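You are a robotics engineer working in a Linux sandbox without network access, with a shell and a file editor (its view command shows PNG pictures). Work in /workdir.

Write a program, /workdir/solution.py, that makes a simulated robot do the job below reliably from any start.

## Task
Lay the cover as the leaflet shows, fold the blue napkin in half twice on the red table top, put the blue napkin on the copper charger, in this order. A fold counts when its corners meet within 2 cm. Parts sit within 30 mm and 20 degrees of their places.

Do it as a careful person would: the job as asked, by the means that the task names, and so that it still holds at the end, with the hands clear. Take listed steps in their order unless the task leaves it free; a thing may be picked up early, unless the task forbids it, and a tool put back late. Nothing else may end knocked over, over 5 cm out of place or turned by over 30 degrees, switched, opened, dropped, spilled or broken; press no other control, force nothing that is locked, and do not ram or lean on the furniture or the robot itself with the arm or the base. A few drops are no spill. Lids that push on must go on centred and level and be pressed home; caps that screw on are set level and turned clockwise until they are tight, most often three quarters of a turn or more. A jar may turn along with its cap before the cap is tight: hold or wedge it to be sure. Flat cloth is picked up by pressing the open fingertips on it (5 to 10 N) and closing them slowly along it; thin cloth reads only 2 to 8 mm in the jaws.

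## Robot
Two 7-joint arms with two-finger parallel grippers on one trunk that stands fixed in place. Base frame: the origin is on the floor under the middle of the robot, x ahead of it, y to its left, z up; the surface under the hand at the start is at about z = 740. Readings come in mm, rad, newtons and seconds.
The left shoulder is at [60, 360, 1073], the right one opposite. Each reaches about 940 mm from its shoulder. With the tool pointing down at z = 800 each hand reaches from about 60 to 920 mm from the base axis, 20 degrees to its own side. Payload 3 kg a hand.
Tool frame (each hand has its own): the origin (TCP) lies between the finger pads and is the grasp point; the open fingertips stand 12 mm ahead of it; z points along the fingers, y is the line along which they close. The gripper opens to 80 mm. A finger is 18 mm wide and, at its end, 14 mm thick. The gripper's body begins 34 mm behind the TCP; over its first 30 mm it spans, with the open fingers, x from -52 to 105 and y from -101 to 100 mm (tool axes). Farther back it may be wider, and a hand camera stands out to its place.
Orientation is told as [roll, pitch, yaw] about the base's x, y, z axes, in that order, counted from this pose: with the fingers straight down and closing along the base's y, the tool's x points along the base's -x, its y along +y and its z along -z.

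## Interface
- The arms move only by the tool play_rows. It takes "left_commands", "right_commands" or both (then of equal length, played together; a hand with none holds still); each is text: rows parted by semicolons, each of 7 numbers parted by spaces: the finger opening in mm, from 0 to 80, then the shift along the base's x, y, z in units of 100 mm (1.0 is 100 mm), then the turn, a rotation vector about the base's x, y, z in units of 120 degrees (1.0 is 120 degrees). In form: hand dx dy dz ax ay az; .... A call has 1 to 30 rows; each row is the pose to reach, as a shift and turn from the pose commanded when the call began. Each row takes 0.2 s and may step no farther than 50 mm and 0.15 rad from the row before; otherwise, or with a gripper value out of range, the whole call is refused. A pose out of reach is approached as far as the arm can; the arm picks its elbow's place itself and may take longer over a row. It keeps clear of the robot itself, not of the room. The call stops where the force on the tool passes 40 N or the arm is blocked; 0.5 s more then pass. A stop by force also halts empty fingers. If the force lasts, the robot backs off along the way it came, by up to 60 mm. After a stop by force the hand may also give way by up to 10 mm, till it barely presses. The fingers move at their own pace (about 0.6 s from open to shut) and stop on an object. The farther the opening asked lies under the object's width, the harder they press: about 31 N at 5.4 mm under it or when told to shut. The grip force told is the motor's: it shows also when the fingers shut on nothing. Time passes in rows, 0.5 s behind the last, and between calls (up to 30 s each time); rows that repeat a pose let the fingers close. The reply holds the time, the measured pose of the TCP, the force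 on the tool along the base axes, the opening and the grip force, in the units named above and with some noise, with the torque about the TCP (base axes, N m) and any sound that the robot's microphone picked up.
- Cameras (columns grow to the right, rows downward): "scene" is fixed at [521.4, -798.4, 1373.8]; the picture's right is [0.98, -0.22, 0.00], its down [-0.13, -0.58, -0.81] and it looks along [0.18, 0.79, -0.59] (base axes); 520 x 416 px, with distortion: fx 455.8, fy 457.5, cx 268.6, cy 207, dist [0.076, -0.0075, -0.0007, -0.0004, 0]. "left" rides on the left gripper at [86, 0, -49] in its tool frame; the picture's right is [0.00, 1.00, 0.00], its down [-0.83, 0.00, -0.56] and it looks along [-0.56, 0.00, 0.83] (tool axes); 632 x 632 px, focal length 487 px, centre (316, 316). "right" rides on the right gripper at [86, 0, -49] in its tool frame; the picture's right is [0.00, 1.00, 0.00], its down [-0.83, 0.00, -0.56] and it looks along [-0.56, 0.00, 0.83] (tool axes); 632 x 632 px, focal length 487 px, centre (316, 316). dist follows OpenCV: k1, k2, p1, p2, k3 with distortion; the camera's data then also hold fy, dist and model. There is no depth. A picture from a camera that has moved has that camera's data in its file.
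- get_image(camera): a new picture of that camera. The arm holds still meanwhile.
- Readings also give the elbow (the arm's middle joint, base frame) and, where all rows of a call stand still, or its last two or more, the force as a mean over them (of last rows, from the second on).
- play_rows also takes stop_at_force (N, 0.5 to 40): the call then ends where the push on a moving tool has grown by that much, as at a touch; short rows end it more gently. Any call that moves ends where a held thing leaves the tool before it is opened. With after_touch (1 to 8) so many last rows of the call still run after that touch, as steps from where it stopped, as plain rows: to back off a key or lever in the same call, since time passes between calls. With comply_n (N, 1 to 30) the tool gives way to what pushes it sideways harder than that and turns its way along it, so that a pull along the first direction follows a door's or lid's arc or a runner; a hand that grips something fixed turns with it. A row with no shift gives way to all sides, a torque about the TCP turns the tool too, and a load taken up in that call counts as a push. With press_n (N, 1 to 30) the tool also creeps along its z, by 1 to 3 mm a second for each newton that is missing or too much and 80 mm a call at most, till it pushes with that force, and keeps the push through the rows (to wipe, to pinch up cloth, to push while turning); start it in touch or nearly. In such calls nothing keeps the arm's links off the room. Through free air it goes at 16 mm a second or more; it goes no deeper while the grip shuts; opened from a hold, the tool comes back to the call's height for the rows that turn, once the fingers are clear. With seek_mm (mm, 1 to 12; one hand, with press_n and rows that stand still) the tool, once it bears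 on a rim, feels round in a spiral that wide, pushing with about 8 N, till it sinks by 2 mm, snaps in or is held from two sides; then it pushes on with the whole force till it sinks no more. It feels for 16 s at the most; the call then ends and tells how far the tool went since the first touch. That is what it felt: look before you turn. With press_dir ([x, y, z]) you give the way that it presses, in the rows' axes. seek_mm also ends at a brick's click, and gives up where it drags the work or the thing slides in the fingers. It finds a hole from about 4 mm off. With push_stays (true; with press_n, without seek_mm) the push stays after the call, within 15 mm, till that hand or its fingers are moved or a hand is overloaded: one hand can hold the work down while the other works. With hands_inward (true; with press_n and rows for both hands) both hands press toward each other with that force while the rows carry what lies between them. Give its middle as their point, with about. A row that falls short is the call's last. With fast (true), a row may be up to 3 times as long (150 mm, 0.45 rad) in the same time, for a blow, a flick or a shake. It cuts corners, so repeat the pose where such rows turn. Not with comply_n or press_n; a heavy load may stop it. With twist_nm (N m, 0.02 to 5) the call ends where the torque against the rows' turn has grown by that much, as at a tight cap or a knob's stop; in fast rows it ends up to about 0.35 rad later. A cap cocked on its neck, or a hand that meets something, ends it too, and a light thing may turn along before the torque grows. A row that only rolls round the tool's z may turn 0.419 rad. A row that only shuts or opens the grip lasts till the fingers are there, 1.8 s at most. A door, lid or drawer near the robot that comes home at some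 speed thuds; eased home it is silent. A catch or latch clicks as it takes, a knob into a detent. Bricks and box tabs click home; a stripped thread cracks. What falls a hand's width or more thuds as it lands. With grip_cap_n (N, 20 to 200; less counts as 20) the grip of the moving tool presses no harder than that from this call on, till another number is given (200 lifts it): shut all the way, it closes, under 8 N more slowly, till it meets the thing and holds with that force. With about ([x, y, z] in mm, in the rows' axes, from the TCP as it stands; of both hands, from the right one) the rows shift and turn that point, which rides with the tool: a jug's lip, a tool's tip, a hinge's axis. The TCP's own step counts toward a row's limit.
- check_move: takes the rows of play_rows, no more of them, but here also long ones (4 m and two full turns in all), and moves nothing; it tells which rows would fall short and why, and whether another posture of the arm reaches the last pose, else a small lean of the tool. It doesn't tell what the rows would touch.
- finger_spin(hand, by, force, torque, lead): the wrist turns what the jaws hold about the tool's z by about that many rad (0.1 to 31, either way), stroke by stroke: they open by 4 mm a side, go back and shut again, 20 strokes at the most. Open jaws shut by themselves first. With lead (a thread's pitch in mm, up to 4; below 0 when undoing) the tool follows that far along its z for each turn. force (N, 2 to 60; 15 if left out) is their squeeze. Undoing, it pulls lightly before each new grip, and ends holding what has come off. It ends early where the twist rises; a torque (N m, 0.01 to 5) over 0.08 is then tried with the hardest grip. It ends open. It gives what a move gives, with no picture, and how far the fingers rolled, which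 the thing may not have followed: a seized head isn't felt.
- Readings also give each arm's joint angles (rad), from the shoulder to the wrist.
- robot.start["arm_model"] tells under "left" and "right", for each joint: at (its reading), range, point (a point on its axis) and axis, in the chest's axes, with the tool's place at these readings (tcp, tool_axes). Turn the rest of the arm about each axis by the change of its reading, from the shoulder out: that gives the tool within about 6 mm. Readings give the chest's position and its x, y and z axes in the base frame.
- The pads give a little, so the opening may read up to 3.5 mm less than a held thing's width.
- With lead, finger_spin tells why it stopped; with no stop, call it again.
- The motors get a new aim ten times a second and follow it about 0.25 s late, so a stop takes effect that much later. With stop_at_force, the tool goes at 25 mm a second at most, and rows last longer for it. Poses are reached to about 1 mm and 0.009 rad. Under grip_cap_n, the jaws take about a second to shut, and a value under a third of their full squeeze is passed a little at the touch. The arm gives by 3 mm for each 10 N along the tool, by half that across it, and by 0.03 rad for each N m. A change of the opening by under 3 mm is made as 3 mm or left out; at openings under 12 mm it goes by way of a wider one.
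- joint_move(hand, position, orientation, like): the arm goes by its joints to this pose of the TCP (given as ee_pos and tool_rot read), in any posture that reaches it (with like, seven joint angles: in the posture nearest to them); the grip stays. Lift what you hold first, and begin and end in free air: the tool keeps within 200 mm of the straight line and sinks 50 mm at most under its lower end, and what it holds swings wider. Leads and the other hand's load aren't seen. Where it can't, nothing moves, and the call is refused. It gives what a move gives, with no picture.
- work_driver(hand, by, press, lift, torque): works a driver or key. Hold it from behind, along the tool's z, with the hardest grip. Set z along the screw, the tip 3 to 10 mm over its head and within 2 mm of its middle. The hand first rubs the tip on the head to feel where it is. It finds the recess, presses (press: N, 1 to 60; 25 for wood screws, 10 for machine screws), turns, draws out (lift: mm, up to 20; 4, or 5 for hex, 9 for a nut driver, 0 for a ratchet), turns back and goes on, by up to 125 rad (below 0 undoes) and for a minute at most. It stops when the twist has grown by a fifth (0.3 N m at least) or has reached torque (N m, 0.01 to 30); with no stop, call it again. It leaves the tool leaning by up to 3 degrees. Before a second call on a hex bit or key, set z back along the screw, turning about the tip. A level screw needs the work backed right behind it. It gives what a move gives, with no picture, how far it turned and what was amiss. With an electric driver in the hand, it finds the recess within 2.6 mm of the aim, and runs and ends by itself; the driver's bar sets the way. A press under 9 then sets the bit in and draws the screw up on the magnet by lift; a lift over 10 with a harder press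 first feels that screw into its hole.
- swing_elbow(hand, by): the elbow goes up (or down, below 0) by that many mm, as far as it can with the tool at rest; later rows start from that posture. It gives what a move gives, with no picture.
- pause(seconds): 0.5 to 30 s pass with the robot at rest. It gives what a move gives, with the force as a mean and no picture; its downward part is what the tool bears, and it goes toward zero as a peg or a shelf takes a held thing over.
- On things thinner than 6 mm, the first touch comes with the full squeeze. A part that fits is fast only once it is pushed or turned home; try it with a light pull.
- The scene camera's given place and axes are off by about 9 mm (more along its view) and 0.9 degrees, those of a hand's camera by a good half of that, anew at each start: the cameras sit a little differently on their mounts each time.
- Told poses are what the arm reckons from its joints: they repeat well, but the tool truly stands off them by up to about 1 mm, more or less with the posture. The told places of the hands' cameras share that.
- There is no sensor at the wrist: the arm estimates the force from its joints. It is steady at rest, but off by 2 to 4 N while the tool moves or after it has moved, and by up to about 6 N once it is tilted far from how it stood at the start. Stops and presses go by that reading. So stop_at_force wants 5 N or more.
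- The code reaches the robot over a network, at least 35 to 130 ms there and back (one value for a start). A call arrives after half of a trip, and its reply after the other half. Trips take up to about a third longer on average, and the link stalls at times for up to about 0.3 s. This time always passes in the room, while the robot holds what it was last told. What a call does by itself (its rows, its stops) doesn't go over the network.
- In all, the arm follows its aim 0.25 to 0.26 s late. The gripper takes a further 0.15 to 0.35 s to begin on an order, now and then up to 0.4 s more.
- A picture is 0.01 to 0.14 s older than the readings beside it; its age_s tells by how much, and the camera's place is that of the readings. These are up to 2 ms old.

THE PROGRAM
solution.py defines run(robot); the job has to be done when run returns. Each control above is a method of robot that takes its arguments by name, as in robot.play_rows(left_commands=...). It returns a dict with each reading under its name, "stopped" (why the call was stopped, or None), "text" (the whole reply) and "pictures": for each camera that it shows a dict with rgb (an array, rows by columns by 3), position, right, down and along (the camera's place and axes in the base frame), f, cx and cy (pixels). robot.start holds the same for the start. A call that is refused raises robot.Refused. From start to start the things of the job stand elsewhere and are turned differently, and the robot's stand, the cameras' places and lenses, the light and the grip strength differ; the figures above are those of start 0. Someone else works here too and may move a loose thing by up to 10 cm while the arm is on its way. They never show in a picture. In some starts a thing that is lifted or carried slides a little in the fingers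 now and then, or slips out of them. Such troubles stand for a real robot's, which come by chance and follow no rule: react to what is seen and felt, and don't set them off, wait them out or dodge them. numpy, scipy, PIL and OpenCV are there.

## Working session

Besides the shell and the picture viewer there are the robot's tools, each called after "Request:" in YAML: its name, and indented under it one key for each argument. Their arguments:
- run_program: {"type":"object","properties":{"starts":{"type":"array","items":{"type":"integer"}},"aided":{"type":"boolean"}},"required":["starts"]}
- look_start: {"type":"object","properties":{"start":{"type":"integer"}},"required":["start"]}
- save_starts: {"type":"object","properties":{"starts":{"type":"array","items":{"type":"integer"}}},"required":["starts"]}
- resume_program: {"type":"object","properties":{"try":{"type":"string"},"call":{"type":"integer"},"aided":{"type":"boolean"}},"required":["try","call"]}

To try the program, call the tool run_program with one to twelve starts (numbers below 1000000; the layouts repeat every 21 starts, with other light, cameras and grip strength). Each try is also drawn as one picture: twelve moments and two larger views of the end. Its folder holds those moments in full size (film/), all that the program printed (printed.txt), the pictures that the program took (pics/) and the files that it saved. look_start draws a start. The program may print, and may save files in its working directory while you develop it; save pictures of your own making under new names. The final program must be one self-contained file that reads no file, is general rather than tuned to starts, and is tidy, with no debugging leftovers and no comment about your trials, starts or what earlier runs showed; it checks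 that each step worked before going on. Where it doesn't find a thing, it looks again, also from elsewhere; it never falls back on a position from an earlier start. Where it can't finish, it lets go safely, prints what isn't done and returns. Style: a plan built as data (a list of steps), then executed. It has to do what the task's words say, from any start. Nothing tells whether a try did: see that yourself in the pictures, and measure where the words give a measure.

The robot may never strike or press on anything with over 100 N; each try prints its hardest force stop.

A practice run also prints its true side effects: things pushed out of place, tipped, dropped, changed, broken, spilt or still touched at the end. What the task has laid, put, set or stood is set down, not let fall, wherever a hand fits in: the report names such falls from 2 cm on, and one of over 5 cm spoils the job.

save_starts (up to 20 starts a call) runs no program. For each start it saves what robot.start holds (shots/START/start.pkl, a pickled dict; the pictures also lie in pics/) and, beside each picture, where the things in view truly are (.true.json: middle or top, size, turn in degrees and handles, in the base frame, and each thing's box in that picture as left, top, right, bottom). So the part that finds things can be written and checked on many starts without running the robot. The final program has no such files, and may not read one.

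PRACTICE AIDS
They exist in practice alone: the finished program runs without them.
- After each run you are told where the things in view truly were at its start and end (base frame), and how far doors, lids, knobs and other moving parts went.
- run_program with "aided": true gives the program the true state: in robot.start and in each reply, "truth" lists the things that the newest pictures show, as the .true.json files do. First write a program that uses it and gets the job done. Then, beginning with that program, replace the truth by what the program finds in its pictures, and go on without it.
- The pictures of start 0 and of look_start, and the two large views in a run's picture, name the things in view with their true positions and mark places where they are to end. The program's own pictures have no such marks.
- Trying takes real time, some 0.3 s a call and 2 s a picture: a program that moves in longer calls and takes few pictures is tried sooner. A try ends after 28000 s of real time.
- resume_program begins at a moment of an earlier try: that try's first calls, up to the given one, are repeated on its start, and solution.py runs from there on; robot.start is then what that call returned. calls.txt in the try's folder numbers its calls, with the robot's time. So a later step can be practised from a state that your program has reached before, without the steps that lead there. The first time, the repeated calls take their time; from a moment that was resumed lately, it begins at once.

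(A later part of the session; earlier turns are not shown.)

```bash
cd /workdir && cat dev/p1_motion.py dev/p2_view.py
```

```text
import functools
import itertools
import math
from collections import Counter, namedtuple

import cv2
import numpy as np
from scipy import ndimage, optimize
from scipy.spatial.transform import Rotation

# ---------------------------------------------------------------- the robot

HANDS = ("left", "right")
OTHER = {"left": "right", "right": "left"}
SIDE = {"left": 1.0, "right": -1.0}
TABLE_Z = 740.0
TIP = 12.0                      # the fingertips stand this far ahead of the TCP
TOUCH_Z = TABLE_Z + TIP         # TCP height at which they meet the table
ARM_REACH = 712.0               # shoulder to wrist centre, a little short of stretched
WRIST_BACK, WRIST_SIDE = 207.0, 88.0
FINGERS_DOWN = np.diag([-1.0, 1.0, -1.0])
CAMERA_AT = np.array([86.0, 0.0, -49.0])
CAMERA_LEAN = 34.2


class Trouble(Exception):
    """A step went wrong in a way that another attempt may mend."""


def heading(deg):
    return np.array([math.cos(math.radians(deg)), math.sin(math.radians(deg))])


def bearing(v):
    return math.degrees(math.atan2(v[1], v[0]))


def wrap(deg, period=360.0):
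    return (deg + period / 2) % period - period / 2


def length(v):
    return float(np.linalg.norm(v))


def pose(xy, z, yaw=0.0, pitch=0.0, roll=0.0):
    """A tool pose: x, y, z in mm, then roll, pitch, yaw in degrees."""
    return np.array([xy[0], xy[1], z, roll, pitch, yaw], float)


def raised(p, dz):
    return p + [0, 0, dz, 0, 0, 0]


def at_height(p, z):
    return raised(p, z - p[2])


def turn_of(p):
    return Rotation.from_euler("xyz", p[3:], degrees=True)


def tool_axes(p):
    (sr, sp, sy), (cr, cp, cy) = np.sin(np.radians(p[3:])), np.cos(np.radians(p[3:]))
    turn = np.array([[cy * cp, cy * sp * sr - sy * cr, cy * sp * cr + sy * sr],
                     [sy * cp, sy * sp * sr + cy * cr, sy * sp * cr - cy * sr],
                     [-sp, cp * sr, cp * cr]])
    return turn @ FINGERS_DOWN


def shoulder(hand):
    return np.array([60.0, 360.0 * SIDE[hand], 1073.0])


def wrist_twist(hand, p):
    """The tool's yaw against the arm's own direction, counted the way the wrist turns farther."""
    twist = -SIDE[hand] * (p[5] - bearing(p[:2] - shoulder(hand)[:2]))
    return 45.0 + wrap(twist - 45.0)


def unwound(hand, p):
    """The same pose, its yaw written so that blends stay inside the wrist's range."""
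    q = p.copy()
    q[5] = bearing(p[:2] - shoulder(hand)[:2]) - SIDE[hand] * wrist_twist(hand, p)
    return q


def stretch(hand, p):
    """Distance from the shoulder to the wrist centre at this tool pose."""
    along = tool_axes(p)[:, 2]
    v = p[:3] - WRIST_BACK * along - shoulder(hand)
    axial = v @ along
    return math.hypot(axial, length(v - axial * along) - WRIST_SIDE)


def reachable(hand, p):
    return stretch(hand, p) <= ARM_REACH and -105.0 <= wrist_twist(hand, p) <= 198.0


def drawn_in(hand, poses):
    """The path through these poses in short legs, bent toward the shoulder where it would leave the reach."""
    path = [poses[0]]
    for a, b in zip(poses, poses[1:]):
        legs = math.ceil(max(length((b - a)[:3]) / 40.0, np.abs(b - a)[3:].sum() / 7.5))
        for p in np.linspace(a, b, legs + 1)[1:]:
            while stretch(hand, p) > ARM_REACH + 1.0:
                p[:2] += 2.0 * heading(bearing(shoulder(hand)[:2] - p[:2]))
            path.append(p)
    return path


def viewpoint(target, distance, yaw, pitch):
    """The tool pose from which its camera looks at a point from that far."""
    p = pose((0, 0), 0, yaw, pitch)
    axes = tool_axes(p)
    lean = math.radians(CAMERA_LEAN)
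    sight = axes @ [-math.sin(lean), 0.0, math.cos(lean)]
    p[:3] = np.asarray(target, float) - distance * sight - axes @ CAMERA_AT
    return p


class Arms:
    """Absolute tool paths on top of the robot's relative rows."""

    def __init__(self, robot):
        self.robot = robot
        self.reply = robot.start
        self.aim = {h: self.measured(h) for h in HANDS}
        self.opening = {h: min(80.0, self.width(h)) for h in HANDS}
        self.pressed = set()        # hands whose aim a press has shifted

    def measured(self, hand):
        angles = np.degrees(self.reply[hand + "_tool_rot"])
        return unwound(hand, np.concatenate([self.reply[hand + "_ee_pos"], angles]))

    def width(self, hand):
        return self.reply[hand + "_width"]

    def force(self, hand):
        return np.array(self.reply[hand + "_wrist_force"])

    def arrived(self, hand, p, within=2.0):
        here = self.measured(hand)
        turn = math.degrees((turn_of(here) * turn_of(p).inv()).magnitude())
        return length(here[:3] - p[:3]) <= within and turn <= within / 2

    def play(self, paths, openings=None, **options):
        """Plays one pose a row for each hand, with one opening or one a row; returns why it stopped, if it did."""
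        rows = max(len(path) for path in paths.values())
        openings = {hand: np.broadcast_to((openings or {}).get(hand, self.opening[hand]), rows) for hand in paths}
        for first in range(0, rows, 30):
            commands = {}
            for hand, path in paths.items():
                part = list(zip(openings[hand], list(path) + [path[-1]] * rows))[first:first + 30]
                commands[hand + "_commands"] = "; ".join(self.row(hand, *row) for row in part)
                self.opening[hand], self.aim[hand] = part[-1][0], part[-1][1].copy()
            self.reply = self.robot.play_rows(**commands, **options)
            stopped = self.reply["stopped"]
            if "out of reach" in self.reply["text"] or not ("press_n" in options or all(
                    self.arrived(hand, self.aim[hand], 9.0) for hand in paths)):
                stopped = stopped or "fell short"
            for hand in paths:
                if stopped or "press_n" in options or hand in self.pressed:
                    self.aim[hand] = self.measured(hand)
            self.pressed = self.pressed | set(paths) if "press_n" in options else self.pressed - set(paths)
            if stopped:
                return stopped
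        return None

    def row(self, hand, opening, p):
        shift = (p[:3] - self.aim[hand][:3]) / 100.0
        turn = (turn_of(p) * turn_of(self.aim[hand]).inv()).as_rotvec() / math.radians(120.0)
        return " ".join("%.5f" % v for v in (opening, *shift, *turn))

    def paths(self, *goals, step=45.0):
        """Rows through a series of {hand: pose}, the hands keeping pace with each other."""
        here = {hand: self.aim[hand] for goal in goals for hand in goal}
        paths = {hand: [] for hand in here}
        for goal in goals:
            there = {h: unwound(h, goal[h]) if h in goal else here[h] for h in here}
            rows = max(math.ceil(max(length((there[h] - here[h])[:3]) / step,
                                     np.abs(there[h] - here[h])[3:].sum() / 8.0, 1.0)) for h in here)
            for hand in here:
                paths[hand] += list(np.linspace(here[hand], there[hand], rows + 1)[1:])
            here = there
        return paths

    def move(self, hand, *poses, opening=None, step=45.0, **options):
        openings = None if opening is None else {hand: opening}
        return self.play(self.paths(*({hand: p} for p in poses), step=step), openings, **options)

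    def grip(self, hand, opening, rows=1, **options):
        return self.play({hand: [self.aim[hand]] * rows}, {hand: opening}, **options)

    def picture(self, camera):
        return self.robot.get_image(camera=camera)["pictures"][camera]


# ---------------------------------------------------------------- pictures

CHARGER_RADIUS, CHARGER_RIM_Z, CHARGER_WELL_Z = 150.0, 754.5, 745.0
NO_MOUNT_ERROR = np.zeros(6)


class View:
    """A hand camera's picture, with the correction found for that camera's mount."""

    def __init__(self, picture, mount=NO_MOUNT_ERROR):
        self.told_at = np.array(picture["position"], float)
        told = np.array([picture["right"], picture["down"], picture["along"]], float).T
        self.told_axes = Rotation.from_matrix(told).as_matrix()
        self.f, self.centre = picture["f"], np.array([picture["cx"], picture["cy"]]) - 0.5
        self.rgb = cv2.GaussianBlur(picture["rgb"].astype(np.float32), (0, 0), 0.8)
        red, green, blue = np.moveaxis(self.rgb + 4.0, 2, 0)
        self.green = np.log(green / red)        # the table is far below 0, white is 0
        self.blue = np.log(blue / green)        # gold is below 0, blue things above
        self.light = self.rgb.mean(axis=2)
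        self.shape = self.light.shape
        self.remount(mount)

    def remount(self, mount):
        self.at = self.told_at + self.told_axes @ mount[:3]
        self.axes = self.told_axes @ Rotation.from_rotvec(mount[3:], degrees=True).as_matrix()
        return self

    def project(self, points):
        local = (np.asarray(points, float) - self.at) @ self.axes
        return self.centre + self.f * local[..., :2] / np.maximum(local[..., 2:], 1.0)

    def rays(self, pixels):
        flat = (np.asarray(pixels, float) - self.centre) / self.f
        return np.concatenate([flat, np.ones_like(flat[..., :1])], axis=-1) @ self.axes.T

    def ground(self, pixels, z):
        """Where these pixels' rays meet the level plane at that height."""
        rays = self.rays(pixels)
        return self.at[:2] + rays[..., :2] * (z - self.at[2]) / np.minimum(rays[..., 2:], -0.02)

    def clear(self, pixels, margin=4):
        """Whether pixels lie in the picture and off the two corners that the open fingers fill."""
        height, width = self.shape
        u, v = pixels[..., 0], pixels[..., 1]
        inside = (u >= margin) & (u < width - margin) & (v >= margin) & (v < height - margin)
        return inside & ((v < 0.70 * height) | (np.abs(u - width / 2) < 0.23 * width))

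    def sample(self, image, pixels):
        return ndimage.map_coordinates(image, [pixels[..., 1], pixels[..., 0]], order=1, mode="nearest")

    def off_table(self):
        return (self.green > -0.26) | (self.blue < -0.14) | (self.blue > 0.12)

    def copper(self):
        return (self.blue < -0.17) & (self.green > -0.55) & (self.green < 0.0)


def with_z(xy, z):
    xy = np.asarray(xy, float)
    return np.concatenate([xy, np.full_like(xy[..., :1], z)], axis=-1)


def circle(centre, radius, count=24):
    angles = np.linspace(0, 2 * math.pi, count, endpoint=False)
    return np.asarray(centre)[:2] + radius * np.stack([np.cos(angles), np.sin(angles)], axis=1)


def blobs(mask, least):
    """Outlines of a mask's connected parts of at least that many pixels, the largest first."""
    outlines, _ = cv2.findContours(mask.astype(np.uint8), cv2.RETR_EXTERNAL, cv2.CHAIN_APPROX_NONE)
    outlines = [o[:, 0] for o in outlines if cv2.contourArea(o) >= least]
    return sorted(outlines, key=cv2.contourArea, reverse=True)


def morph(mask, operation, size):
    kernel = cv2.getStructuringElement(cv2.MORPH_ELLIPSE, (size, size))
    return cv2.morphologyEx(mask.astype(np.uint8), operation, kernel) > 0


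def find_charger(view):
    """The charger's middle and pixels on its rim, or None."""
    for outline in blobs(morph(view.copper(), cv2.MORPH_OPEN, 5), 8000)[:2]:
        points = view.ground(outline[view.clear(outline)], CHARGER_RIM_Z)
        if len(points) < 200:
            continue
        inside = view.ground(outline.mean(axis=0), CHARGER_RIM_Z)
        fit = optimize.least_squares(lambda c: np.linalg.norm(points - c, axis=1) - CHARGER_RADIUS,
                                     inside, loss="cauchy", f_scale=4.0)
        rim = rim_pixels(view, fit.x)
        if len(rim) >= 50 and np.median(np.abs(fit.fun)) < 6.0:
            return fit.x, rim
    return None


def rim_pixels(view, centre):
    """Sub-pixel points where the copper gives way to the table, sought along radii."""
    radii = np.arange(CHARGER_RADIUS - 14, CHARGER_RADIUS + 18, 0.25)
    spokes = view.project(with_z(np.stack([circle(centre, r, 180) for r in radii], axis=1), CHARGER_RIM_Z))
    spokes = spokes[view.clear(spokes).all(axis=1)]
    found = []
    for spoke, green, covered in zip(spokes, view.sample(view.rgb[..., 1], spokes),
                                     view.sample(view.off_table().astype(float), spokes)):
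        if covered[:8].min() < 0.5 or covered[-24:].max() > 0.5:
            continue
        last = np.flatnonzero(covered > 0.5)[-1]
        near = np.arange(max(last - 12, 1), last + 12)
        found.append(spoke[near[np.argmax(green[near - 1] - green[near + 1])]])
    return np.array(found).reshape(-1, 2)


def fit_mount(sightings, centre):
    """The mount error that makes several views of the rim agree; also the rim's middle and misfit."""
    prior = np.array([5.0, 5.0, 5.0, 0.5, 0.5, 0.5])

    def misfit(x):
        errors = [np.linalg.norm(view.remount(x[:6]).ground(rim, CHARGER_RIM_Z) - x[6:], axis=1) - CHARGER_RADIUS
                  for view, rim in sightings]
        return np.concatenate(errors + [2.0 * x[:6] / prior])

    fit = optimize.least_squares(misfit, np.concatenate([NO_MOUNT_ERROR, centre]), loss="soft_l1", f_scale=1.0)
    return fit.x[:6], fit.x[6:], float(np.median(np.abs(fit.fun[:-6])))


class Chart:
    """A view redrawn from straight above on a level plane, a pixel to the mm: rows x, columns y."""

    def __init__(self, view, z, low=None, high=None):
        if low is None:
            height, width = view.shape
            seen = view.ground([[0, 0], [width, 0], [0, height], [width, height]], z)
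            low = np.maximum(seen.min(axis=0), (330, -800))
            high = np.minimum(seen.max(axis=0), (1060, 800))
        self.view, self.z, self.origin = view, z, np.floor(low)
        size = np.maximum(np.ceil(high) - self.origin, 80).astype(int)
        self.points = self.origin + np.moveaxis(np.indices(size), 0, 2)
        self.pixels = view.project(with_z(self.points, z)).astype(np.float32)
        steep = np.linalg.norm(self.points - view.at[:2], axis=2) < 1.9 * (view.at[2] - z)
        self.seen = view.clear(self.pixels) & steep

    def draw(self, image):
        return cv2.remap(image.astype(np.float32), self.pixels, None, cv2.INTER_LINEAR,
                         borderMode=cv2.BORDER_REPLICATE)

    def mask(self, mask):
        return (self.draw(mask) > 0.5) & self.seen

    def place(self, outline):
        """Base coordinates of an outline's (column, row) points."""
        return self.origin + np.asarray(outline, float)[..., ::-1]

    def value(self, image, xy):
        where = np.moveaxis(np.asarray(xy, float) - self.origin, -1, 0)
        return ndimage.map_coordinates(np.asarray(image, np.float32), where, order=1, mode="constant")
```

```bash
cd /workdir && cat dev/p3_parts.py dev/p4_table.py
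```

```text
# ---------------------------------------------------------------- the parts of the cover

Spot = namedtuple("Spot", "xy yaw")
Part = namedtuple("Part", "height width grip_z symmetry outline")
# A mark is a colour that a part shows (weight above 0) or lacks (below 0) at points of its own frame.
Mark = namedtuple("Mark", "colour points weight")
Pattern = namedtuple("Pattern", "z marks least")

HANDLE = [(-90, 3), (-83, 6.5), (-68, 7), (-40, 5.5), (0, 3.5), (14, 3.2)]
FORK_PROFILE = np.array(HANDLE + [(23, 5), (35, 10.5), (48, 11), (90, 10)])
SPOON_PROFILE = np.array(HANDLE + [(31, 3.5), (36, 11), (46, 17), (60, 19.5), (74, 17), (84, 11), (89, 3)])
GLASS_TOP, GLASS_FOOT = (22.0, 808.0), (17.0, 740.0)       # radius, height


def both_sides(profile):
    return np.vstack([profile, profile[::-1] * [1, -1]])


def square(half):
    return half * np.array([[1.0, 1], [-1, 1], [-1, -1], [1, -1]])


PARTS = {
    "fork": Part(14, 7, 753.5, 360, both_sides(FORK_PROFILE)),
    "spoon": Part(15, 9, 753.5, 360, both_sides(SPOON_PROFILE)),
    "glass": Part(68, 42, 786.0, 0, circle((0, 0), 23, 16)),
    "favour box": Part(42, 45, 764.0, 90, square(23)),
    "tea light": Part(30, 48, 758.0, 0, circle((0, 0), 24, 16)),
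}


def cutlery_pattern(profile, bowl):
    """Gold just inside the outline and none just outside it. Where a bowl has its flanks, only a spoon is gold."""
    stations = np.arange(-87, 88, 3.0)
    half = np.interp(stations, *profile.T)
    inner = both_sides(np.column_stack([stations, np.maximum(half - 3.0, 0.0)]))
    outer = np.vstack([np.column_stack([stations, half + 5.0]), list(itertools.product((-94, 94), (0.5, 2, 3, 4, 6)))])
    flanks = both_sides(np.array(list(itertools.product(range(52, 70, 2), (12.5, 15.5) if bowl else (15.5, 18)))))
    marks = [Mark("gold", inner, 0.62), Mark("gold", flanks, 0.38)] if bowl else \
            [Mark("gold", inner, 1.0), Mark("gold", np.vstack([flanks, -flanks]), -0.8)]
    return Pattern(TABLE_Z + 7, [*marks, Mark("gold", both_sides(outer), -0.8)], 0.76)


def patterns():
    grid = np.moveaxis(np.mgrid[-30:31:2, -30:31:2], 0, 2).reshape(-1, 2).astype(float)
    radius, lid, arms = np.hypot(*grid.T), np.abs(grid).max(axis=1) <= 20, np.abs(grid).min(axis=1)
    return {
        "fork": cutlery_pattern(FORK_PROFILE, bowl=False),
        "spoon": cutlery_pattern(SPOON_PROFILE, bowl=True),
        "glass": Pattern(804.0, [Mark("cobalt", grid[radius <= 17], 1.0)], 0.7),
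        "favour box": Pattern(780.0, [Mark("bluish", grid[lid & (arms <= 2) & (radius > 9)], 0.6),
                                      Mark("pale", grid[lid & (arms >= 6)], 0.4)], 0.78),
        "tea light": Pattern(769.5, [Mark("white", grid[radius <= 20], 1.0),
                                     Mark("white", grid[(radius >= 25.5) & (radius <= 29)], -1.0)], 0.78),
    }


PATTERNS = patterns()


def colour(view, name):
    """How surely each pixel shows that colour, from 0 to 1."""
    def above(values, level, softness=0.04):
        return np.clip(0.5 + (values - level) / (2 * softness), 0, 1)

    green, blue = view.green, view.blue
    bright = above(view.light, 1.15 * np.median(view.light[~view.off_table()]), 8.0)
    return {
        "gold": lambda: np.maximum(above(green, -0.24) * above(-blue, 0.0, 0.02) * bright, above(-blue, 0.21)),
        "pale": lambda: above(green, -0.32) * above(-blue, -0.02) * bright,
        "white": lambda: above(green, -0.15) * above(blue, -0.22, 0.02) * above(-blue, -0.07) * bright,
        "bluish": lambda: above(green, -0.12) * above(blue, 0.05),
        "cobalt": lambda: above(green, -0.1) * above(blue, 0.28),
    }[name]()


def placed(points, spot):
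    """Points of a part's own frame, where they lie on the table."""
    return spot.xy + np.asarray(points) @ np.array([heading(spot.yaw), heading(spot.yaw + 90)])


def match_pattern(view, name):
    """The spot where the view shows most of a part's pattern, and how much of it."""
    marks, symmetry, chart = PATTERNS[name].marks, PARTS[name].symmetry, Chart(view, PATTERNS[name].z)
    layers = {c: chart.draw(colour(view, c)) * chart.seen for c in {mark.colour for mark in marks}}
    smooth = {c: cv2.GaussianBlur(layer, (0, 0), 1.4) for c, layer in layers.items()}
    reach = int(max(np.linalg.norm(mark.points, axis=1).max() for mark in marks) / 2) + 2
    best = (-math.inf, None)
    for yaw in np.arange(0, max(symmetry, 1), 10 if symmetry < 360 else 5):
        kernels = {c: np.zeros((2 * reach + 1,) * 2, np.float32) for c in layers}
        for mark in marks:
            cells = np.rint(placed(mark.points / 2, Spot(reach, yaw))).astype(int)
            np.add.at(kernels[mark.colour], tuple(cells.T), mark.weight / len(cells))
        score = sum(cv2.filter2D(smooth[c][::2, ::2], -1, kernels[c], borderType=cv2.BORDER_CONSTANT) for c in layers)
        cell = np.unravel_index(score.argmax(), score.shape)
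        if score[cell] > best[0]:
            best = (score[cell], np.array([*(chart.origin + 2 * np.array(cell)), yaw]))

    def share(x, images):
        return sum(m.weight * chart.value(images[m.colour], placed(m.points, Spot(x[:2], x[2]))).mean() for m in marks)

    simplex = best[1] + np.vstack([np.zeros(3), 2.0 * np.eye(3)])
    x = optimize.minimize(lambda x: -share(x, smooth), best[1], method="Nelder-Mead",
                          options={"initial_simplex": simplex, "xatol": 0.1, "fatol": 1e-3}).x
    spot = Spot(x[:2], wrap(x[2], symmetry) if symmetry else 0.0)
    in_view = chart.value(chart.seen, placed(np.vstack([mark.points for mark in marks]), spot)).mean() > 0.93
    return spot, share(x, layers) * in_view


def fit_glass(view, near):
    """The middle of an upright glass whose outline fits the blue patch near that point, or None."""
    chart = Chart(view, GLASS_TOP[1], near - 110, near + 110)
    body = morph(chart.mask((view.green > -0.27) & (view.blue > -0.07)), cv2.MORPH_OPEN, 5)
    outlines = [o for o in blobs(body, 800) if cv2.pointPolygonTest(o, (110, 110), False) > 0]
    if not outlines:
        return None
    points = chart.place(outlines[0])
    radii, heights = np.linspace(GLASS_TOP, GLASS_FOOT, 15).T
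    shrink = (view.at[2] - GLASS_TOP[1]) / (view.at[2] - heights)

    def outside(centre):
        middles = view.at[:2] + (centre - view.at[:2]) * shrink[:, None]
        return (np.linalg.norm(points[:, None] - middles, axis=2) - radii * shrink).min(axis=1)

    away = heading(bearing(near - view.at[:2]))
    fits = [optimize.least_squares(outside, near + d * away, loss="cauchy", f_scale=1.5) for d in (0, 15, 30)]
    fit = min(fits, key=lambda f: f.cost)
    return Spot(fit.x, 0.0) if (np.abs(fit.fun) < 3).sum() > 80 else None


def find_part(view, name):
    """Where the view shows a part, whole and the right way up, or None."""
    spot, share = match_pattern(view, name)
    if share < PATTERNS[name].least:
        return None
    if name == "glass":
        spot = fit_glass(view, spot.xy)
    if spot is None:
        return None
    outline = with_z(placed(PARTS[name].outline, spot), PATTERNS[name].z)
    return spot if view.clear(view.project(outline)).all() else None


def still_there(view, name, spot):
    """Whether a close view, which may show only some of a part, shows it at that spot."""
    points = np.linspace((-80, 0), (80, 0), 33) if PARTS[name].symmetry == 360 else circle((0, 0), 13, 12)
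    sideways = np.linspace(-5, 5, 5)[:, None, None] * [0, 1]
    pixels = view.project(with_z(placed(points + sideways, spot), PATTERNS[name].z))
    seen = view.clear(pixels).all(axis=0)
    covered = view.sample(view.off_table().astype(float), pixels).max(axis=0) > 0.5
    return seen.sum() < len(points) / 4 or covered[seen].mean() > 0.85


def cloth_mask(view):
    return (view.green > -0.06) & (view.green + view.blue > 0.08) & (view.blue > 0.0) & (view.blue < 0.33)


# ---------------------------------------------------------------- room on the table

MAP_LOW, MAP_HIGH, CELL = np.array([250.0, -900.0]), np.array([1300.0, 900.0]), 2.5
LEAFLET_HEIGHT, LEAFLET_LEAN = 275.0, 25.0
Grasp = namedtuple("Grasp", "cost pose opening")
Transfer = namedtuple("Transfer", "cost hand pick place goal")
Pull = namedtuple("Pull", "cost hand start end")
AWKWARD = 70.0      # the cost of a grasp that is better avoided


def dense(outline):
    return np.vstack([np.linspace(a, b, 1 + int(length(b - a) / 8), endpoint=False)
                      for a, b in zip(outline, np.roll(outline, -1, axis=0))])


@functools.lru_cache(maxsize=None)
def gripper_points(opening):
    """Points on the undersides of the fingers and of the hand, in the tool's frame."""
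    def slab(xs, ys, z):
        return [(x, y, z) for x in xs for y in ys]

    fingers = []
    for z, thick in ((TIP, 14), (-4, 16), (-20, 23)):
        for side in (-1, 1):
            fingers += slab((-9, 0, 9), side * (opening / 2 + np.linspace(0, thick, 3)), z)
    body = slab(np.linspace(-32, 32, 5), np.linspace(-101, 101, 13), -34)
    body += slab((-52,), np.linspace(-40, 40, 5), -38)
    body += slab(np.linspace(45, 105, 5), (-20, 0, 20), -34) + slab((105,), (-20, 0, 20), -70)
    body += slab((-52, 35), np.linspace(-101, 101, 7), -100)
    for z in (-160, -260):
        body += [(x, y, z) for x, y in circle((0, 0), 60, 12)]
    return np.array(fingers, float), np.array(body, float)


def cells_of(xy):
    cells = np.rint((np.asarray(xy)[..., :2] - MAP_LOW) / CELL).astype(int)
    return np.clip(cells, 0, ((MAP_HIGH - MAP_LOW) / CELL).astype(int) - 1)


def grown(mask, margin):
    return morph(mask, cv2.MORPH_DILATE, 2 * round(margin / CELL) + 1)


class Table:
    """What the pictures have shown of the table: bare top, leaflet, napkin, charger and parts."""

    def __init__(self):
        size = ((MAP_HIGH - MAP_LOW) / CELL).astype(int)
        self.points = MAP_LOW + CELL * np.moveaxis(np.indices(size), 0, 2)
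        self.seen, self.bare, self.cloth = (np.zeros(size, bool) for _ in range(3))
        self.charger = None
        self.spots = {}
        self.ahead = 0.0
        self.edge = None

    def note(self, view):
        pixels = view.project(with_z(self.points, TABLE_Z)).astype(np.float32)
        near = np.linalg.norm(self.points - view.at[:2], axis=2) < 1.6 * (view.at[2] - TABLE_Z)
        seen = view.clear(pixels) & near

        def drawn(mask):
            return cv2.remap(mask.astype(np.uint8), pixels, None, cv2.INTER_NEAREST) > 0

        bare = morph(drawn(~view.off_table()) & seen, cv2.MORPH_OPEN, 3)
        self.cloth |= morph(drawn(cloth_mask(view)) & seen & ~self.bare, cv2.MORPH_OPEN, 9)
        self.cloth &= ~bare
        self.bare |= bare
        self.seen |= seen

    def note_cloth(self, outline):
        self.cloth = self.footprint(self.base(outline))

    def find_edge(self, views):
        """The near edge of the top, from cameras that stand over the top and so see none of its side."""
        points = [np.zeros((0, 2))]
        for view in views:
            chart = Chart(view, TABLE_Z)
            bare = morph(chart.mask(~view.off_table()), cv2.MORPH_OPEN, 7)
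            first, columns = bare.argmax(axis=0), np.arange(bare.shape[1])
            points.append(chart.points[first, columns][(first >= 8) & chart.seen[first - 8, columns]])
        ahead, left = (np.vstack(points) - self.charger - (0.5, 0.0)).T
        if (ahead < 0).sum() < 200:
            return False
        fit = optimize.least_squares(lambda e: ahead - e[0] - e[1] * left, [np.median(ahead[ahead < 0]), 0.0],
                                     loss="cauchy", f_scale=1.5)
        self.edge, self.ahead = fit.x[0], -math.degrees(math.atan(fit.x[1]))
        return (np.abs(fit.fun) < 3).sum() > 200

    def move_charger(self, xy):
        self.edge, self.charger = -self.local(xy)[0], xy

    def from_charger(self, ahead, left):
        return placed([ahead, left], Spot(self.charger, self.ahead))

    def base(self, points):
        """Base coordinates of points given as mm in from the near edge and mm left of the charger's middle."""
        return placed(np.asarray(points) + (self.edge, 0.0), Spot(self.charger, self.ahead))

    def local(self, xy):
        return placed(np.asarray(xy) - self.charger, Spot(0.0, -self.ahead)) - (self.edge, 0.0)

    def on_top(self, xy, inset):
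        """Whether points lie that far inside the part of the top that was seen."""
        top = np.zeros(self.bare.shape, np.uint8)
        cv2.fillConvexPoly(top, cv2.convexHull(cv2.findNonZero(morph(self.bare, cv2.MORPH_OPEN, 9).view(np.uint8))), 1)
        return CELL * ndimage.distance_transform_edt(top)[tuple(np.moveaxis(cells_of(xy), -1, 0))] >= inset

    def footprint(self, outline):
        mask = np.zeros(self.bare.shape, np.uint8)
        cv2.fillPoly(mask, [cells_of(outline)[:, ::-1].astype(np.int32)], 1)
        return mask > 0

    def fixtures(self, margin, cloth_height):
        """Heights above the top of the leaflet, the charger and the napkin."""
        behind = self.points[..., 0] > self.charger[0] + CHARGER_RADIUS + 40
        unknown = ~self.bare & behind
        for name, spot in self.spots.items():
            unknown &= ~grown(self.footprint(placed(PARTS[name].outline, spot)), 5)
        leaflet = grown(morph(unknown, cv2.MORPH_OPEN, 25), margin + 2)
        depth = CELL * np.cumsum(leaflet, axis=0)
        heights = np.minimum(depth / math.tan(math.radians(LEAFLET_LEAN)), LEAFLET_HEIGHT)
        radius = np.linalg.norm(self.points - self.charger, axis=2)
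        charger = np.interp(radius, [100 - margin, 112 - margin, 135 - margin, CHARGER_RADIUS + margin],
                            [5, 10, 15, 15], right=0)
        return np.maximum.reduce([heights, charger, cloth_height * grown(self.cloth, margin)])

    def with_parts(self, heights, spots, margin):
        for name, spot in spots.items():
            heights = np.maximum(heights, PARTS[name].height * grown(
                self.footprint(placed(PARTS[name].outline, spot)), margin))
        return heights

    def heights(self, margin, without=(), cloth_height=60.0):
        others = {n: s for n, s in self.spots.items() if n not in without}
        return self.with_parts(self.fixtures(margin, cloth_height), others, margin)


def headroom(heights, points):
    """How far the lowest of these points stays above what stands under it."""
    return float((points[:, 2] - TABLE_Z - heights[tuple(cells_of(points).T)]).min())


def carried(points, p):
    return p[:3] + points @ tool_axes(p).T


def hand_fits(heights, p, opening):
    fingers, body = gripper_points(opening)
    return headroom(heights, carried(fingers, p)) > -1.0 and headroom(heights, carried(body, p)) > 2.5


def hand_points(opening):
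    return np.vstack(gripper_points(opening))


def path_headroom(heights, points, poses):
    """The least headroom of points of the tool along a path through these poses."""
    steps = [np.linspace(a, b, 2 + int(max(length((b - a)[:3]) / 12, np.abs(b - a)[3:].max() / 5)))
             for a, b in zip(poses, poses[1:])]
    return min(headroom(heights, carried(points, p)) for p in np.vstack(steps))


class Planner:
    """Chooses how a part gets from where it is to its place."""

    MARGINS = ((12.0, 0.0), (7.0, 12.0), (3.0, 40.0))       # mm kept from other things, and its cost
    PITCHES = (0, -10, 10, -15, -20, 20, -25, -30, 30, 38, 45)

    def __init__(self, table):
        self.table = table
        self.fixtures = [table.fixtures(margin, cloth_height=35.0) for margin, _ in self.MARGINS]

    def maps(self, spots, name):
        others = {n: s for n, s in spots.items() if n != name}
        return [self.table.with_parts(fixed, others, margin) for fixed, (margin, _) in zip(self.fixtures, self.MARGINS)]

    def holds(self, name, picking):
        """Ways to hold a part: (how it sits in the fingers, turn of the hand on it, roll, cost)."""
        symmetry = PARTS[name].symmetry
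        for pitch in self.PITCHES:
            if symmetry == 0:
                yield from (((pitch, 0, 0), turn, 0, abs(pitch)) for turn in range(0, 360, 15))
                continue
            skews = (0, -15, 15, -28, 28) if picking else (0,)
            rolls = (0, -7, 7, -13, 13, -18, 18)[:1 if not picking else 3 if symmetry == 360 else 7]
            for along in (0, -18, 12) if symmetry == 360 else (0,):
                for turn in range(0, 360, 180 if symmetry == 360 else 90):
                    seat = (pitch, along, turn % symmetry)
                    cost = abs(pitch) + abs(along)
                    yield from ((seat, turn + skew, roll, cost + 2.5 * abs(roll) + 2 * abs(skew))
                                for skew in skews for roll in rolls)

    def grasps(self, name, spot, hand, maps, picking):
        """The cheapest feasible grasp for each way the part can sit in the fingers."""
        part, best = PARTS[name], {}
        if length(spot.xy - shoulder(hand)[:2]) > 910:
            return best
        rooms = [i for i, heights in enumerate(maps)
                 if picking or headroom(heights, with_z(placed(dense(part.outline), spot), TABLE_Z)) >= 0]
        for seat, turn, roll, cost in sorted(self.holds(name, picking), key=lambda hold: hold[3]) if rooms else ():
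            if seat in best and best[seat].cost < cost:
                continue
            p = unwound(hand, pose(placed([seat[1], 0], spot), part.grip_z, spot.yaw + turn, seat[0], roll))
            if not reachable(hand, raised(p, 3.0)):
                continue
            cost += 0.6 * max(0.0, stretch(hand, p) - 685) + 0.06 * abs(wrist_twist(hand, p) - 20)
            skew = abs(wrap(turn, 90)) if part.symmetry else 0
            span = part.width + (45 if part.symmetry == 90 else 18) * math.sin(math.radians(skew))
            for room in rooms:
                for slack, dear in ((26, 0), (14, 8)) if picking and not roll else ((14, 0),):
                    opening = min(80.0, span + slack)
                    q = raised(p, max(0.0, TABLE_Z + 1.2 - carried(gripper_points(opening)[0], p)[:, 2].min()))
                    total = cost + dear + self.MARGINS[room][1]
                    if (seat not in best or total < best[seat].cost) and hand_fits(maps[room], q, opening):
                        best[seat] = Grasp(total, q, opening)
        return best

    def picks(self, name, spots):
        maps = self.maps(spots, name)
        return {hand: self.grasps(name, spots[name], hand, maps, True) for hand in HANDS}

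    def direct(self, name, picks, goal, maps):
        """The cheapest single pick and place, or None."""
        options = []
        for hand in HANDS:
            places = self.grasps(name, goal, hand, maps, False) if picks[hand] else {}
            options += [Transfer(picks[hand][s].cost + places[s].cost + 40, hand, picks[hand][s], places[s], goal)
                        for s in places if s in picks[hand]]
        return min(options, key=lambda t: t.cost, default=None)

    def free_spots(self, name, maps, start, goal):
        """Roomy spots on the top, those least out of the way first."""
        grid = self.table.points[::8, ::8].reshape(-1, 2)
        grid = grid[self.table.on_top(grid, 55) & (grid[:, 0] < 880)]
        yaws = {0: (0,), 90: (start.yaw, goal.yaw), 360: goal.yaw + np.arange(-90, 61, 30)}
        spots = [Spot(xy, yaw) for xy in grid for yaw in yaws[PARTS[name].symmetry]
                 if length(xy - start.xy) > 40 and length(xy - goal.xy) > 60]
        outline = dense(PARTS[name].outline)
        spots = [s for s in spots if headroom(maps[0], with_z(placed(outline, s), TABLE_Z)) >= 0]
        inside = self.table.on_top(np.array([placed(outline, s) for s in spots]), 30).all(axis=1)
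        return sorted((s for s, ok in zip(spots, inside) if ok),
                      key=lambda s: length(s.xy - start.xy) + length(s.xy - goal.xy) + abs(s.xy[0] - 650))

    def by_way_of(self, name, spots, picks, goal, candidates, enough):
        """Pairs of transfers through the first few candidate spots that serve, the cheapest first."""
        maps, pairs = self.maps(spots, name), []
        for spot in candidates[:80]:
            first = self.direct(name, picks, spot, maps)
            second = first and self.direct(name, self.picks(name, {**spots, name: spot}), goal, maps)
            if second:
                pairs.append([first, second])
            if len(pairs) == enough:
                break
        return sorted(pairs, key=total_cost)

    def route(self, name, goal, spots):
        """One transfer, or two by way of a spot that both grasps can serve; None if there is no way."""
        maps, picks = self.maps(spots, name), self.picks(name, spots)
        givers = [hand for hand in HANDS if picks[hand]]
        takers = [hand for hand in HANDS if self.grasps(name, goal, hand, maps, False)]
        pull = takers and PARTS[name].symmetry == 360 and cheapest(picks) > AWKWARD and self.pull(name, spots, maps)
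        if pull or not givers or not takers:
            return pull or None
        single = self.direct(name, picks, goal, maps)
        options = [[single]] if single else []
        if single is None or single.cost > 120:
            between = [s for s in self.free_spots(name, maps, spots[name], goal)
                       if all(min(length(s.xy - shoulder(h)[:2]) for h in hands) < 785 for hands in (givers, takers))]
            options += self.by_way_of(name, spots, picks, goal, between, 6)
        return min(options, key=total_cost, default=None)

    def pull(self, name, spots, maps):
        """Cutlery that is hard to grasp where it lies is drawn nearer under the shut fingertips."""
        spot, outline = spots[name], dense(PARTS[name].outline)
        hand = min(HANDS, key=lambda h: length(spot.xy - shoulder(h)[:2]))
        inward = bearing(shoulder(hand)[:2] - spot.xy)
        for distance, swing in itertools.product((75, 60, 45, 100, 30), (0, -25, 25, -50, 50)):
            way = distance * heading(inward + swing)
            line = [Spot(spot.xy + share * way, spot.yaw) for share in np.linspace(0.3, 1, 5)]
            if any(headroom(maps[2], with_z(placed(outline, s), TABLE_Z)) < 0 for s in line):
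                continue
            for along, pitch, skew in itertools.product((-10, -40, 45, -65), (20, 30, 38), (0, -20, 20)):
                start = unwound(hand, pose(placed([along, 0], spot) - 3 * heading(inward), 0, inward + skew, pitch))
                start[:3] += (0, 0, TABLE_Z + 4) - tool_axes(start) @ (-9.0, 0.0, TIP)
                end = start + [*way, 0, 0, 0, 0]
                if all(reachable(hand, p) and hand_fits(maps[2], p, 0.0) for p in np.linspace(start, end, 5)):
                    cost = cheapest(self.picks(name, {**spots, name: line[-1]}))
                    if cost < cheapest(self.picks(name, spots)) - 25:
                        return [Pull(200.0, hand, start, end)]
                    break
        return None

    def next_move(self, name, goals, later):
        """(part, transfer) that brings this part nearer its place. Parts that come later go aside
        first where they are in its way, or where it would shut them in."""
        spots = self.table.spots
        later = [n for n in later if n in spots]
        legs = self.route(name, goals[name], spots)
        if legs:
            for other in later:
                if not any(self.picks(other, {**spots, name: goals[name]}).values()):
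                    transfer = self.set_aside(other, goals)
                    if transfer:
                        return other, transfer
            return name, legs[0]
        for away in [(n,) for n in later] + list(itertools.combinations(later, 2)):
            if self.route(name, goals[name], {n: s for n, s in spots.items() if n not in away}):
                for other in away:
                    transfer = self.set_aside(other, goals)
                    if transfer:
                        return other, transfer
        raise Trouble("no way to bring the %s to its place" % name)

    def set_aside(self, name, goals):
        """A transfer to a spot clear of the other parts and of their places, or None."""
        spots = self.table.spots
        maps, picks = self.maps(spots, name), self.picks(name, spots)
        givers = [hand for hand in HANDS if picks[hand]]
        gap = 135 if PARTS[name].height > 45 else 60
        wanted = np.vstack([placed(dense(PARTS[n].outline), s)
                            for n, s in [*goals.items(), *spots.items()] if n != name])
        clear = [s for s in (self.free_spots(name, maps, spots[name], goals[name]) if givers else ())
                 if np.linalg.norm(wanted - s.xy, axis=1).min() > gap
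                 and min(length(s.xy - shoulder(hand)[:2]) for hand in givers) < 790]
        transfers = (self.direct(name, picks, spot, maps) for spot in clear[:80])
        return min(itertools.islice(filter(None, transfers), 6), key=lambda t: t.cost, default=None)


def cheapest(picks):
    return min((grasp.cost for grasps in picks.values() for grasp in grasps.values()), default=math.inf)


def total_cost(transfers):
    return sum(transfer.cost for transfer in transfers)
```

```bash
cd /workdir && cat dev/p5_cell.py dev/p6_cover.py
```

```text
# ---------------------------------------------------------------- looking and getting about

TRAVEL_Z = 880.0
REST = {hand: pose((430, 430 * SIDE[hand]), 1050) for hand in HANDS}
# Views of the charger: distance, yaw against the arm's direction, offset of the point looked at.
RIM_VIEWS = ((380, 35, 0), (470, 0, 0), (200, 0, 130), (380, -30, 0), (340, -70, 0), (220, -60, 130))
# Views along the table's edge: the hand, and how far left of the charger it stands.
EDGE_VIEWS = (("right", -130), ("left", 560))
# Points to look at, ahead of and left of the charger.
OVERVIEW = ((110, 500), (110, 260), (130, 20), (130, -220))
SEARCH = [(ahead, left) for ahead in (220, 60, -100) for left in range(-360, 760, 180)]


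class Workplace:
    """The arms, their cameras and what they have shown of the table."""

    def __init__(self, robot):
        self.arms, self.table = Arms(robot), Table()
        self.mounts = {hand: NO_MOUNT_ERROR for hand in HANDS}

    def view(self, hand):
        return View(self.arms.picture(hand), self.mounts[hand])

    def go(self, hand, *poses, **options):
        stopped = self.arms.move(hand, *poses, **options)
        if stopped:
            raise Trouble("the %s hand did not get there (%s)" % (hand, stopped))

    def way_to(self, hand, p):
        """Poses that take the empty hand to p over everything on the table."""
        here, p = self.arms.aim[hand], unwound(hand, p)
        ends = [at_height(q, max(q[2], TRAVEL_Z)) for q in (here, p)]
        if self.table.edge is not None:
            heights, points = self.table.heights(8.0), hand_points(80.0)
            if path_headroom(heights, points, drawn_in(hand, ends)) < 10:
                inside = [q - [max(0.0, q[0] - self.table.charger[0] - 30), 0, -40, 0, 0, 0] for q in ends]
                ends = [ends[0], *inside, ends[1]]
        return drawn_in(hand, [here, *ends, p])[1:] or [p]

    def travel(self, hand, p, opening=80.0):
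        self.rest(OTHER[hand])
        self.go(hand, *self.way_to(hand, p), opening=opening)

    def rest(self, *hands):
        for hand in hands:
            if not self.arms.arrived(hand, REST[hand], 10.0):
                self.go(hand, *self.way_to(hand, REST[hand]))

    def withdraw(self):
        """Both hands go to rest, the one that is farther out first."""
        self.rest(*sorted(HANDS, key=lambda hand: -self.arms.aim[hand][0]))

    def vantage(self, hand, target, distance, yaw, pitches):
        """A safe pose within reach from which the hand's camera looks at the target, or None."""
        heights = None if self.table.edge is None else self.table.heights(15.0)
        for pitch in pitches:
            p = unwound(hand, viewpoint(target, distance, yaw, pitch))
            room = math.inf if heights is None else headroom(heights, carried(hand_points(80.0), p))
            if stretch(hand, p) < ARM_REACH - 8 and reachable(hand, p) and room > 20 and p[2] > TABLE_Z + 90:
                return p
        return None

    def look_at(self, xy, distance, hand=None, swing=0.0, pitches=(15, 0, -12, -22)):
        """A view of that point of the table, by the nearer hand unless one is named."""
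        for h in [hand] if hand else sorted(HANDS, key=lambda h: length(xy - shoulder(h)[:2])):
            yaw = swing + 0.6 * bearing(xy - shoulder(h)[:2])
            p = self.vantage(h, with_z(xy, TABLE_Z), distance, yaw, pitches)
            if p is not None:
                self.travel(h, p)
                return self.view(h)
        return None

    def take_stock(self, view):
        """Enters all that a view shows; returns the names of the parts found in it."""
        self.table.note(view)
        found = set()
        for name in PARTS:
            spot = find_part(view, name)
            if spot is not None:
                self.table.spots[name] = spot
                found.add(name)
            elif name in self.table.spots and not still_there(view, name, self.table.spots[name]):
                del self.table.spots[name]
        return found

    def find_charger(self):
        searches = [lambda h=h: self.view(h) for h in HANDS[::-1]]
        searches += [lambda y=y: self.look_at(np.array([650.0, y]), 480) for y in (-150, 150, -400, 400)]
        for search in searches:
            view = search()
            found = view and find_charger(view)
            if found:
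                return found[0]
        raise Trouble("the charger is not to be seen")

    def confirm_charger(self):
        """Looks whether the charger is still where it was; returns its middle."""
        view = self.look_at(self.table.charger, 450)
        found = view and find_charger(view)
        if found and length(found[0] - self.table.charger) > 8:
            self.table.move_charger(found[0])
        return self.table.charger

    def calibrate(self, hand, centre):
        """Finds how this hand's camera sits on its mount; returns the charger's middle and the views."""
        outward, views = bearing(centre - shoulder(hand)[:2]), []
        for distance, swing, offset in RIM_VIEWS:
            yaw = outward + SIDE[hand] * swing
            p = self.vantage(hand, with_z(centre - offset * heading(yaw), CHARGER_RIM_Z), distance, yaw,
                             (15, 0, -12, -22) if distance > 400 else (0, -12, -22))
            if p is not None:
                self.travel(hand, p)
                views.append(self.view(hand))
                found = None if offset else find_charger(views[-1])
                centre = found[0] if found else centre
        for _ in range(2):
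            sightings = [(view, rim_pixels(view, centre)) for view in views]
            sightings = [(view, rim) for view, rim in sightings if len(rim) >= 25]
            if len(sightings) < 3:
                raise Trouble("too few views of the charger's rim")
            mount, centre, misfit = fit_mount(sightings, centre)
            views = [view.remount(mount) for view in views]
        if misfit > 1.5:
            raise Trouble("the views of the charger's rim disagree")
        self.mounts[hand] = mount
        return centre, views

    def find_edge(self):
        views = []
        for hand, left in EDGE_VIEWS:
            self.travel(hand, pose(self.table.charger + (-130, left), 980, -90 * SIDE[hand]))
            views.append(self.view(hand))
            self.table.note(views[-1])
        if not self.table.find_edge(views):
            raise Trouble("the table's edge is not to be seen")

    def survey(self):
        centre, centres = self.find_charger(), []
        for hand in HANDS[::-1]:
            centre, views = self.calibrate(hand, centre)
            centres.append(centre)
            for view in views:
                self.table.note(view)
        self.table.charger = np.mean(centres, axis=0)
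        for point in OVERVIEW:
            view = self.look_at(self.table.from_charger(*point), 480)
            if view:
                self.take_stock(view)
        self.find_edge()
        for name in PARTS:
            if name not in self.table.spots:
                self.search(name, self.hint())

    def search(self, name, near):
        """Looks the table over for a part, beginning near that point."""
        points = sorted((self.table.from_charger(*point) for point in SEARCH), key=lambda xy: length(xy - near))
        for xy in [near] + points:
            view = self.look_at(xy, 380)
            if view and name in self.take_stock(view):
                return
        raise Trouble("the %s is not to be seen" % name)

    def hint(self):
        """The middle of a small patch of the top that is neither bare nor accounted for."""
        table = self.table
        odd = table.seen & ~table.bare & (table.heights(10.0) <= 0) & table.on_top(table.points, 20)
        labels, count = ndimage.label(morph(odd, cv2.MORPH_OPEN, 5))
        if count == 0:
            return table.charger
        return table.points[labels == np.argmax(np.bincount(labels.ravel())[1:]) + 1].mean(axis=0)


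# ---------------------------------------------------------------- laying the cover

# The leaflet's steps in their order: each part's place ahead of and left of the charger's middle.
COVER = {"fork": (-20, 184), "spoon": (-20, -189), "glass": (149, -140),
         "favour box": (159, 129), "tea light": (194, 0)}
PLACE_WITHIN, TURN_WITHIN = 11.0, 7.0
HOVER = 65.0


class Cover:
    """Brings the loose parts to their places round the charger."""

    def __init__(self, place):
        self.place, self.arms, self.table = place, place.arms, place.table

    def goals(self):
        return {name: Spot(self.table.from_charger(*at), self.table.ahead) for name, at in COVER.items()}

    def in_place(self, name, slack=1.0):
        spot, goal, symmetry = self.table.spots[name], self.goals()[name], PARTS[name].symmetry
        turn = abs(wrap(spot.yaw - goal.yaw, symmetry)) if symmetry else 0.0
        return length(spot.xy - goal.xy) <= slack * PLACE_WITHIN and turn <= slack * TURN_WITHIN

    def inspect(self, name, hand=None, near=None):
        """Looks closely at a part, and for it if it is not where it was."""
        near = self.table.spots[name].xy if near is None and name in self.table.spots else near
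        if near is None:
            near = self.place.hint()
        for distance, swing in ((310, 0), (350, 50), (350, -50)):
            view = self.place.look_at(near, distance, hand, swing, pitches=(10, 0, 20, -12, -22))
            if view and name in self.place.take_stock(view):
                if length(self.table.spots[name].xy - near) < 40:
                    return
                near = self.table.spots[name].xy
        self.place.search(name, near)

    def lay(self, name):
        later = list(COVER)[list(COVER).index(name) + 1:]
        for missing in [n for n in COVER if n not in self.table.spots and (n == name or n in later)]:
            self.inspect(missing)
        looked, moves = None, 0
        for _ in range(30):
            if name not in self.table.spots:
                self.inspect(name)
            if self.in_place(name, slack=1.0 if moves < 5 else 2.0):
                return
            mover, transfer = Planner(self.table).next_move(name, self.goals(), later)
            near = self.table.spots[mover].xy
            if looked == (mover, transfer.hand):
                moves += 1
                near = (self.pull if isinstance(transfer, Pull) else self.transfer)(mover, transfer)
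            self.inspect(mover, transfer.hand, near)
            looked = mover, transfer.hand
        raise Trouble("the %s does not stay in its place" % name)

    def check(self):
        """Looks at the laid cover, and lays again what has left its place."""
        view = self.place.look_at(self.table.from_charger(70, 0), 500, pitches=(15, 22, 0, -12))
        found = self.place.take_stock(view) if view else set()
        for name in COVER:
            if name not in found or not self.in_place(name, slack=1.5):
                self.inspect(name)
            if not self.in_place(name, slack=1.8):
                self.lay(name)

    def release(self):
        """Sets down whatever part is held, where it is."""
        for hand in HANDS:
            if self.arms.opening[hand] == 0 and self.arms.width(hand) > 2.0:
                self.set_down(hand, at_height(self.arms.aim[hand], TOUCH_Z))
                self.arms.grip(hand, min(80.0, self.arms.width(hand) + 14))
                self.arms.move(hand, raised(self.arms.aim[hand], HOVER), step=25.0)

    def pull(self, name, pull):
        """Draws cutlery nearer; returns where it is to be looked for afterwards."""
        hand, start = pull.hand, self.table.spots[name]
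        self.place.travel(hand, raised(pull.start, HOVER))
        if not still_there(self.place.view(hand), name, start):
            return start.xy
        self.arms.grip(hand, 0.0)
        self.arms.move(hand, raised(pull.start, 22.0), step=15.0, stop_at_force=7.0)
        self.arms.move(hand, raised(pull.start, -2.0), step=3.0, stop_at_force=5.0)
        if self.arms.measured(hand)[2] < pull.start[2] + PARTS[name].height:
            self.arms.move(hand, at_height(pull.end, self.arms.aim[hand][2]), step=5.0, press_n=4.0, press_dir=[0, 0, -1])
        self.arms.move(hand, raised(self.arms.aim[hand], HOVER), step=15.0)
        return start.xy + self.arms.aim[hand][:2] - pull.start[:2]

    def transfer(self, name, transfer):
        """One pick and place; returns where the part is to be looked for afterwards."""
        hand, start = transfer.hand, self.table.spots[name]
        way = self.carrying_way(name, transfer)
        self.place.travel(hand, raised(transfer.pick.pose, HOVER), transfer.pick.opening)
        if not still_there(self.place.view(hand), name, start):
            return start.xy
        try:
            self.pick(hand, name, transfer.pick.pose)
            self.place.go(hand, way[0], step=20.0)
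            self.check_hold(hand, name)
            self.place.go(hand, *way[1:])
            self.check_hold(hand, name)
            self.set_down(hand, transfer.place.pose)
            self.table.spots[name] = transfer.goal
        except Trouble as trouble:
            print("moving the %s: %s" % (name, trouble))
            if self.holds(hand, name):
                self.set_down(hand, at_height(self.arms.aim[hand], transfer.place.pose[2]))
        self.arms.grip(hand, min(80.0, max(transfer.place.opening, self.arms.width(hand))))
        here = self.arms.aim[hand]
        self.arms.move(hand, at_height(here, max(here[2], PARTS[name].grip_z + HOVER)), step=25.0)
        return here[:2]

    def holds(self, hand, name):
        return self.arms.opening[hand] == 0 and self.arms.width(hand) > 0.4 * PARTS[name].width

    def check_hold(self, hand, name):
        if not self.holds(hand, name):
            raise Trouble("it is not in the fingers")

    def pick(self, hand, name, p):
        self.arms.move(hand, p, step=5.0, stop_at_force=7.0)
        if self.arms.measured(hand)[2] > p[2] + 3.0:
            raise Trouble("the fingers met something on the way down")
        self.arms.grip(hand, 0.0)
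        self.check_hold(hand, name)

    def set_down(self, hand, p):
        """Lowers the held part till the table takes it."""
        for force in (6.0, 9.0):
            self.arms.move(hand, raised(p, -2.0), step=5.0, stop_at_force=force)
            if self.arms.measured(hand)[2] < p[2] + 3.0:
                return

    def carrying_way(self, name, transfer):
        """The lowest path on which the hand and its load clear everything."""
        hand, pick, place = transfer.hand, transfer.pick.pose, transfer.place.pose
        foot = with_z(placed(dense(PARTS[name].outline), self.table.spots[name]), TABLE_Z)
        load = (foot - pick[:3]) @ tool_axes(pick)
        points = np.vstack([hand_points(PARTS[name].width), load])
        heights = self.table.heights(8.0, without=(name,), cloth_height=55.0)
        for lift in (28, 42, 56, 70, 85, 110, 150):
            ends = raised(pick, lift), raised(place, lift)
            middle = (ends[0] + ends[1]) / 2
            for back in (0, 40, -40, 90):
                way = drawn_in(hand, [ends[0], middle - [back, 0, 0, 0, 0, 0], ends[1]])
                if self.table.on_top(middle[:2] - [back, 0], 50) and path_headroom(heights, points, way) > 10:
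                    return way
        return drawn_in(hand, [raised(pick, 120), raised(place, 120)])
```

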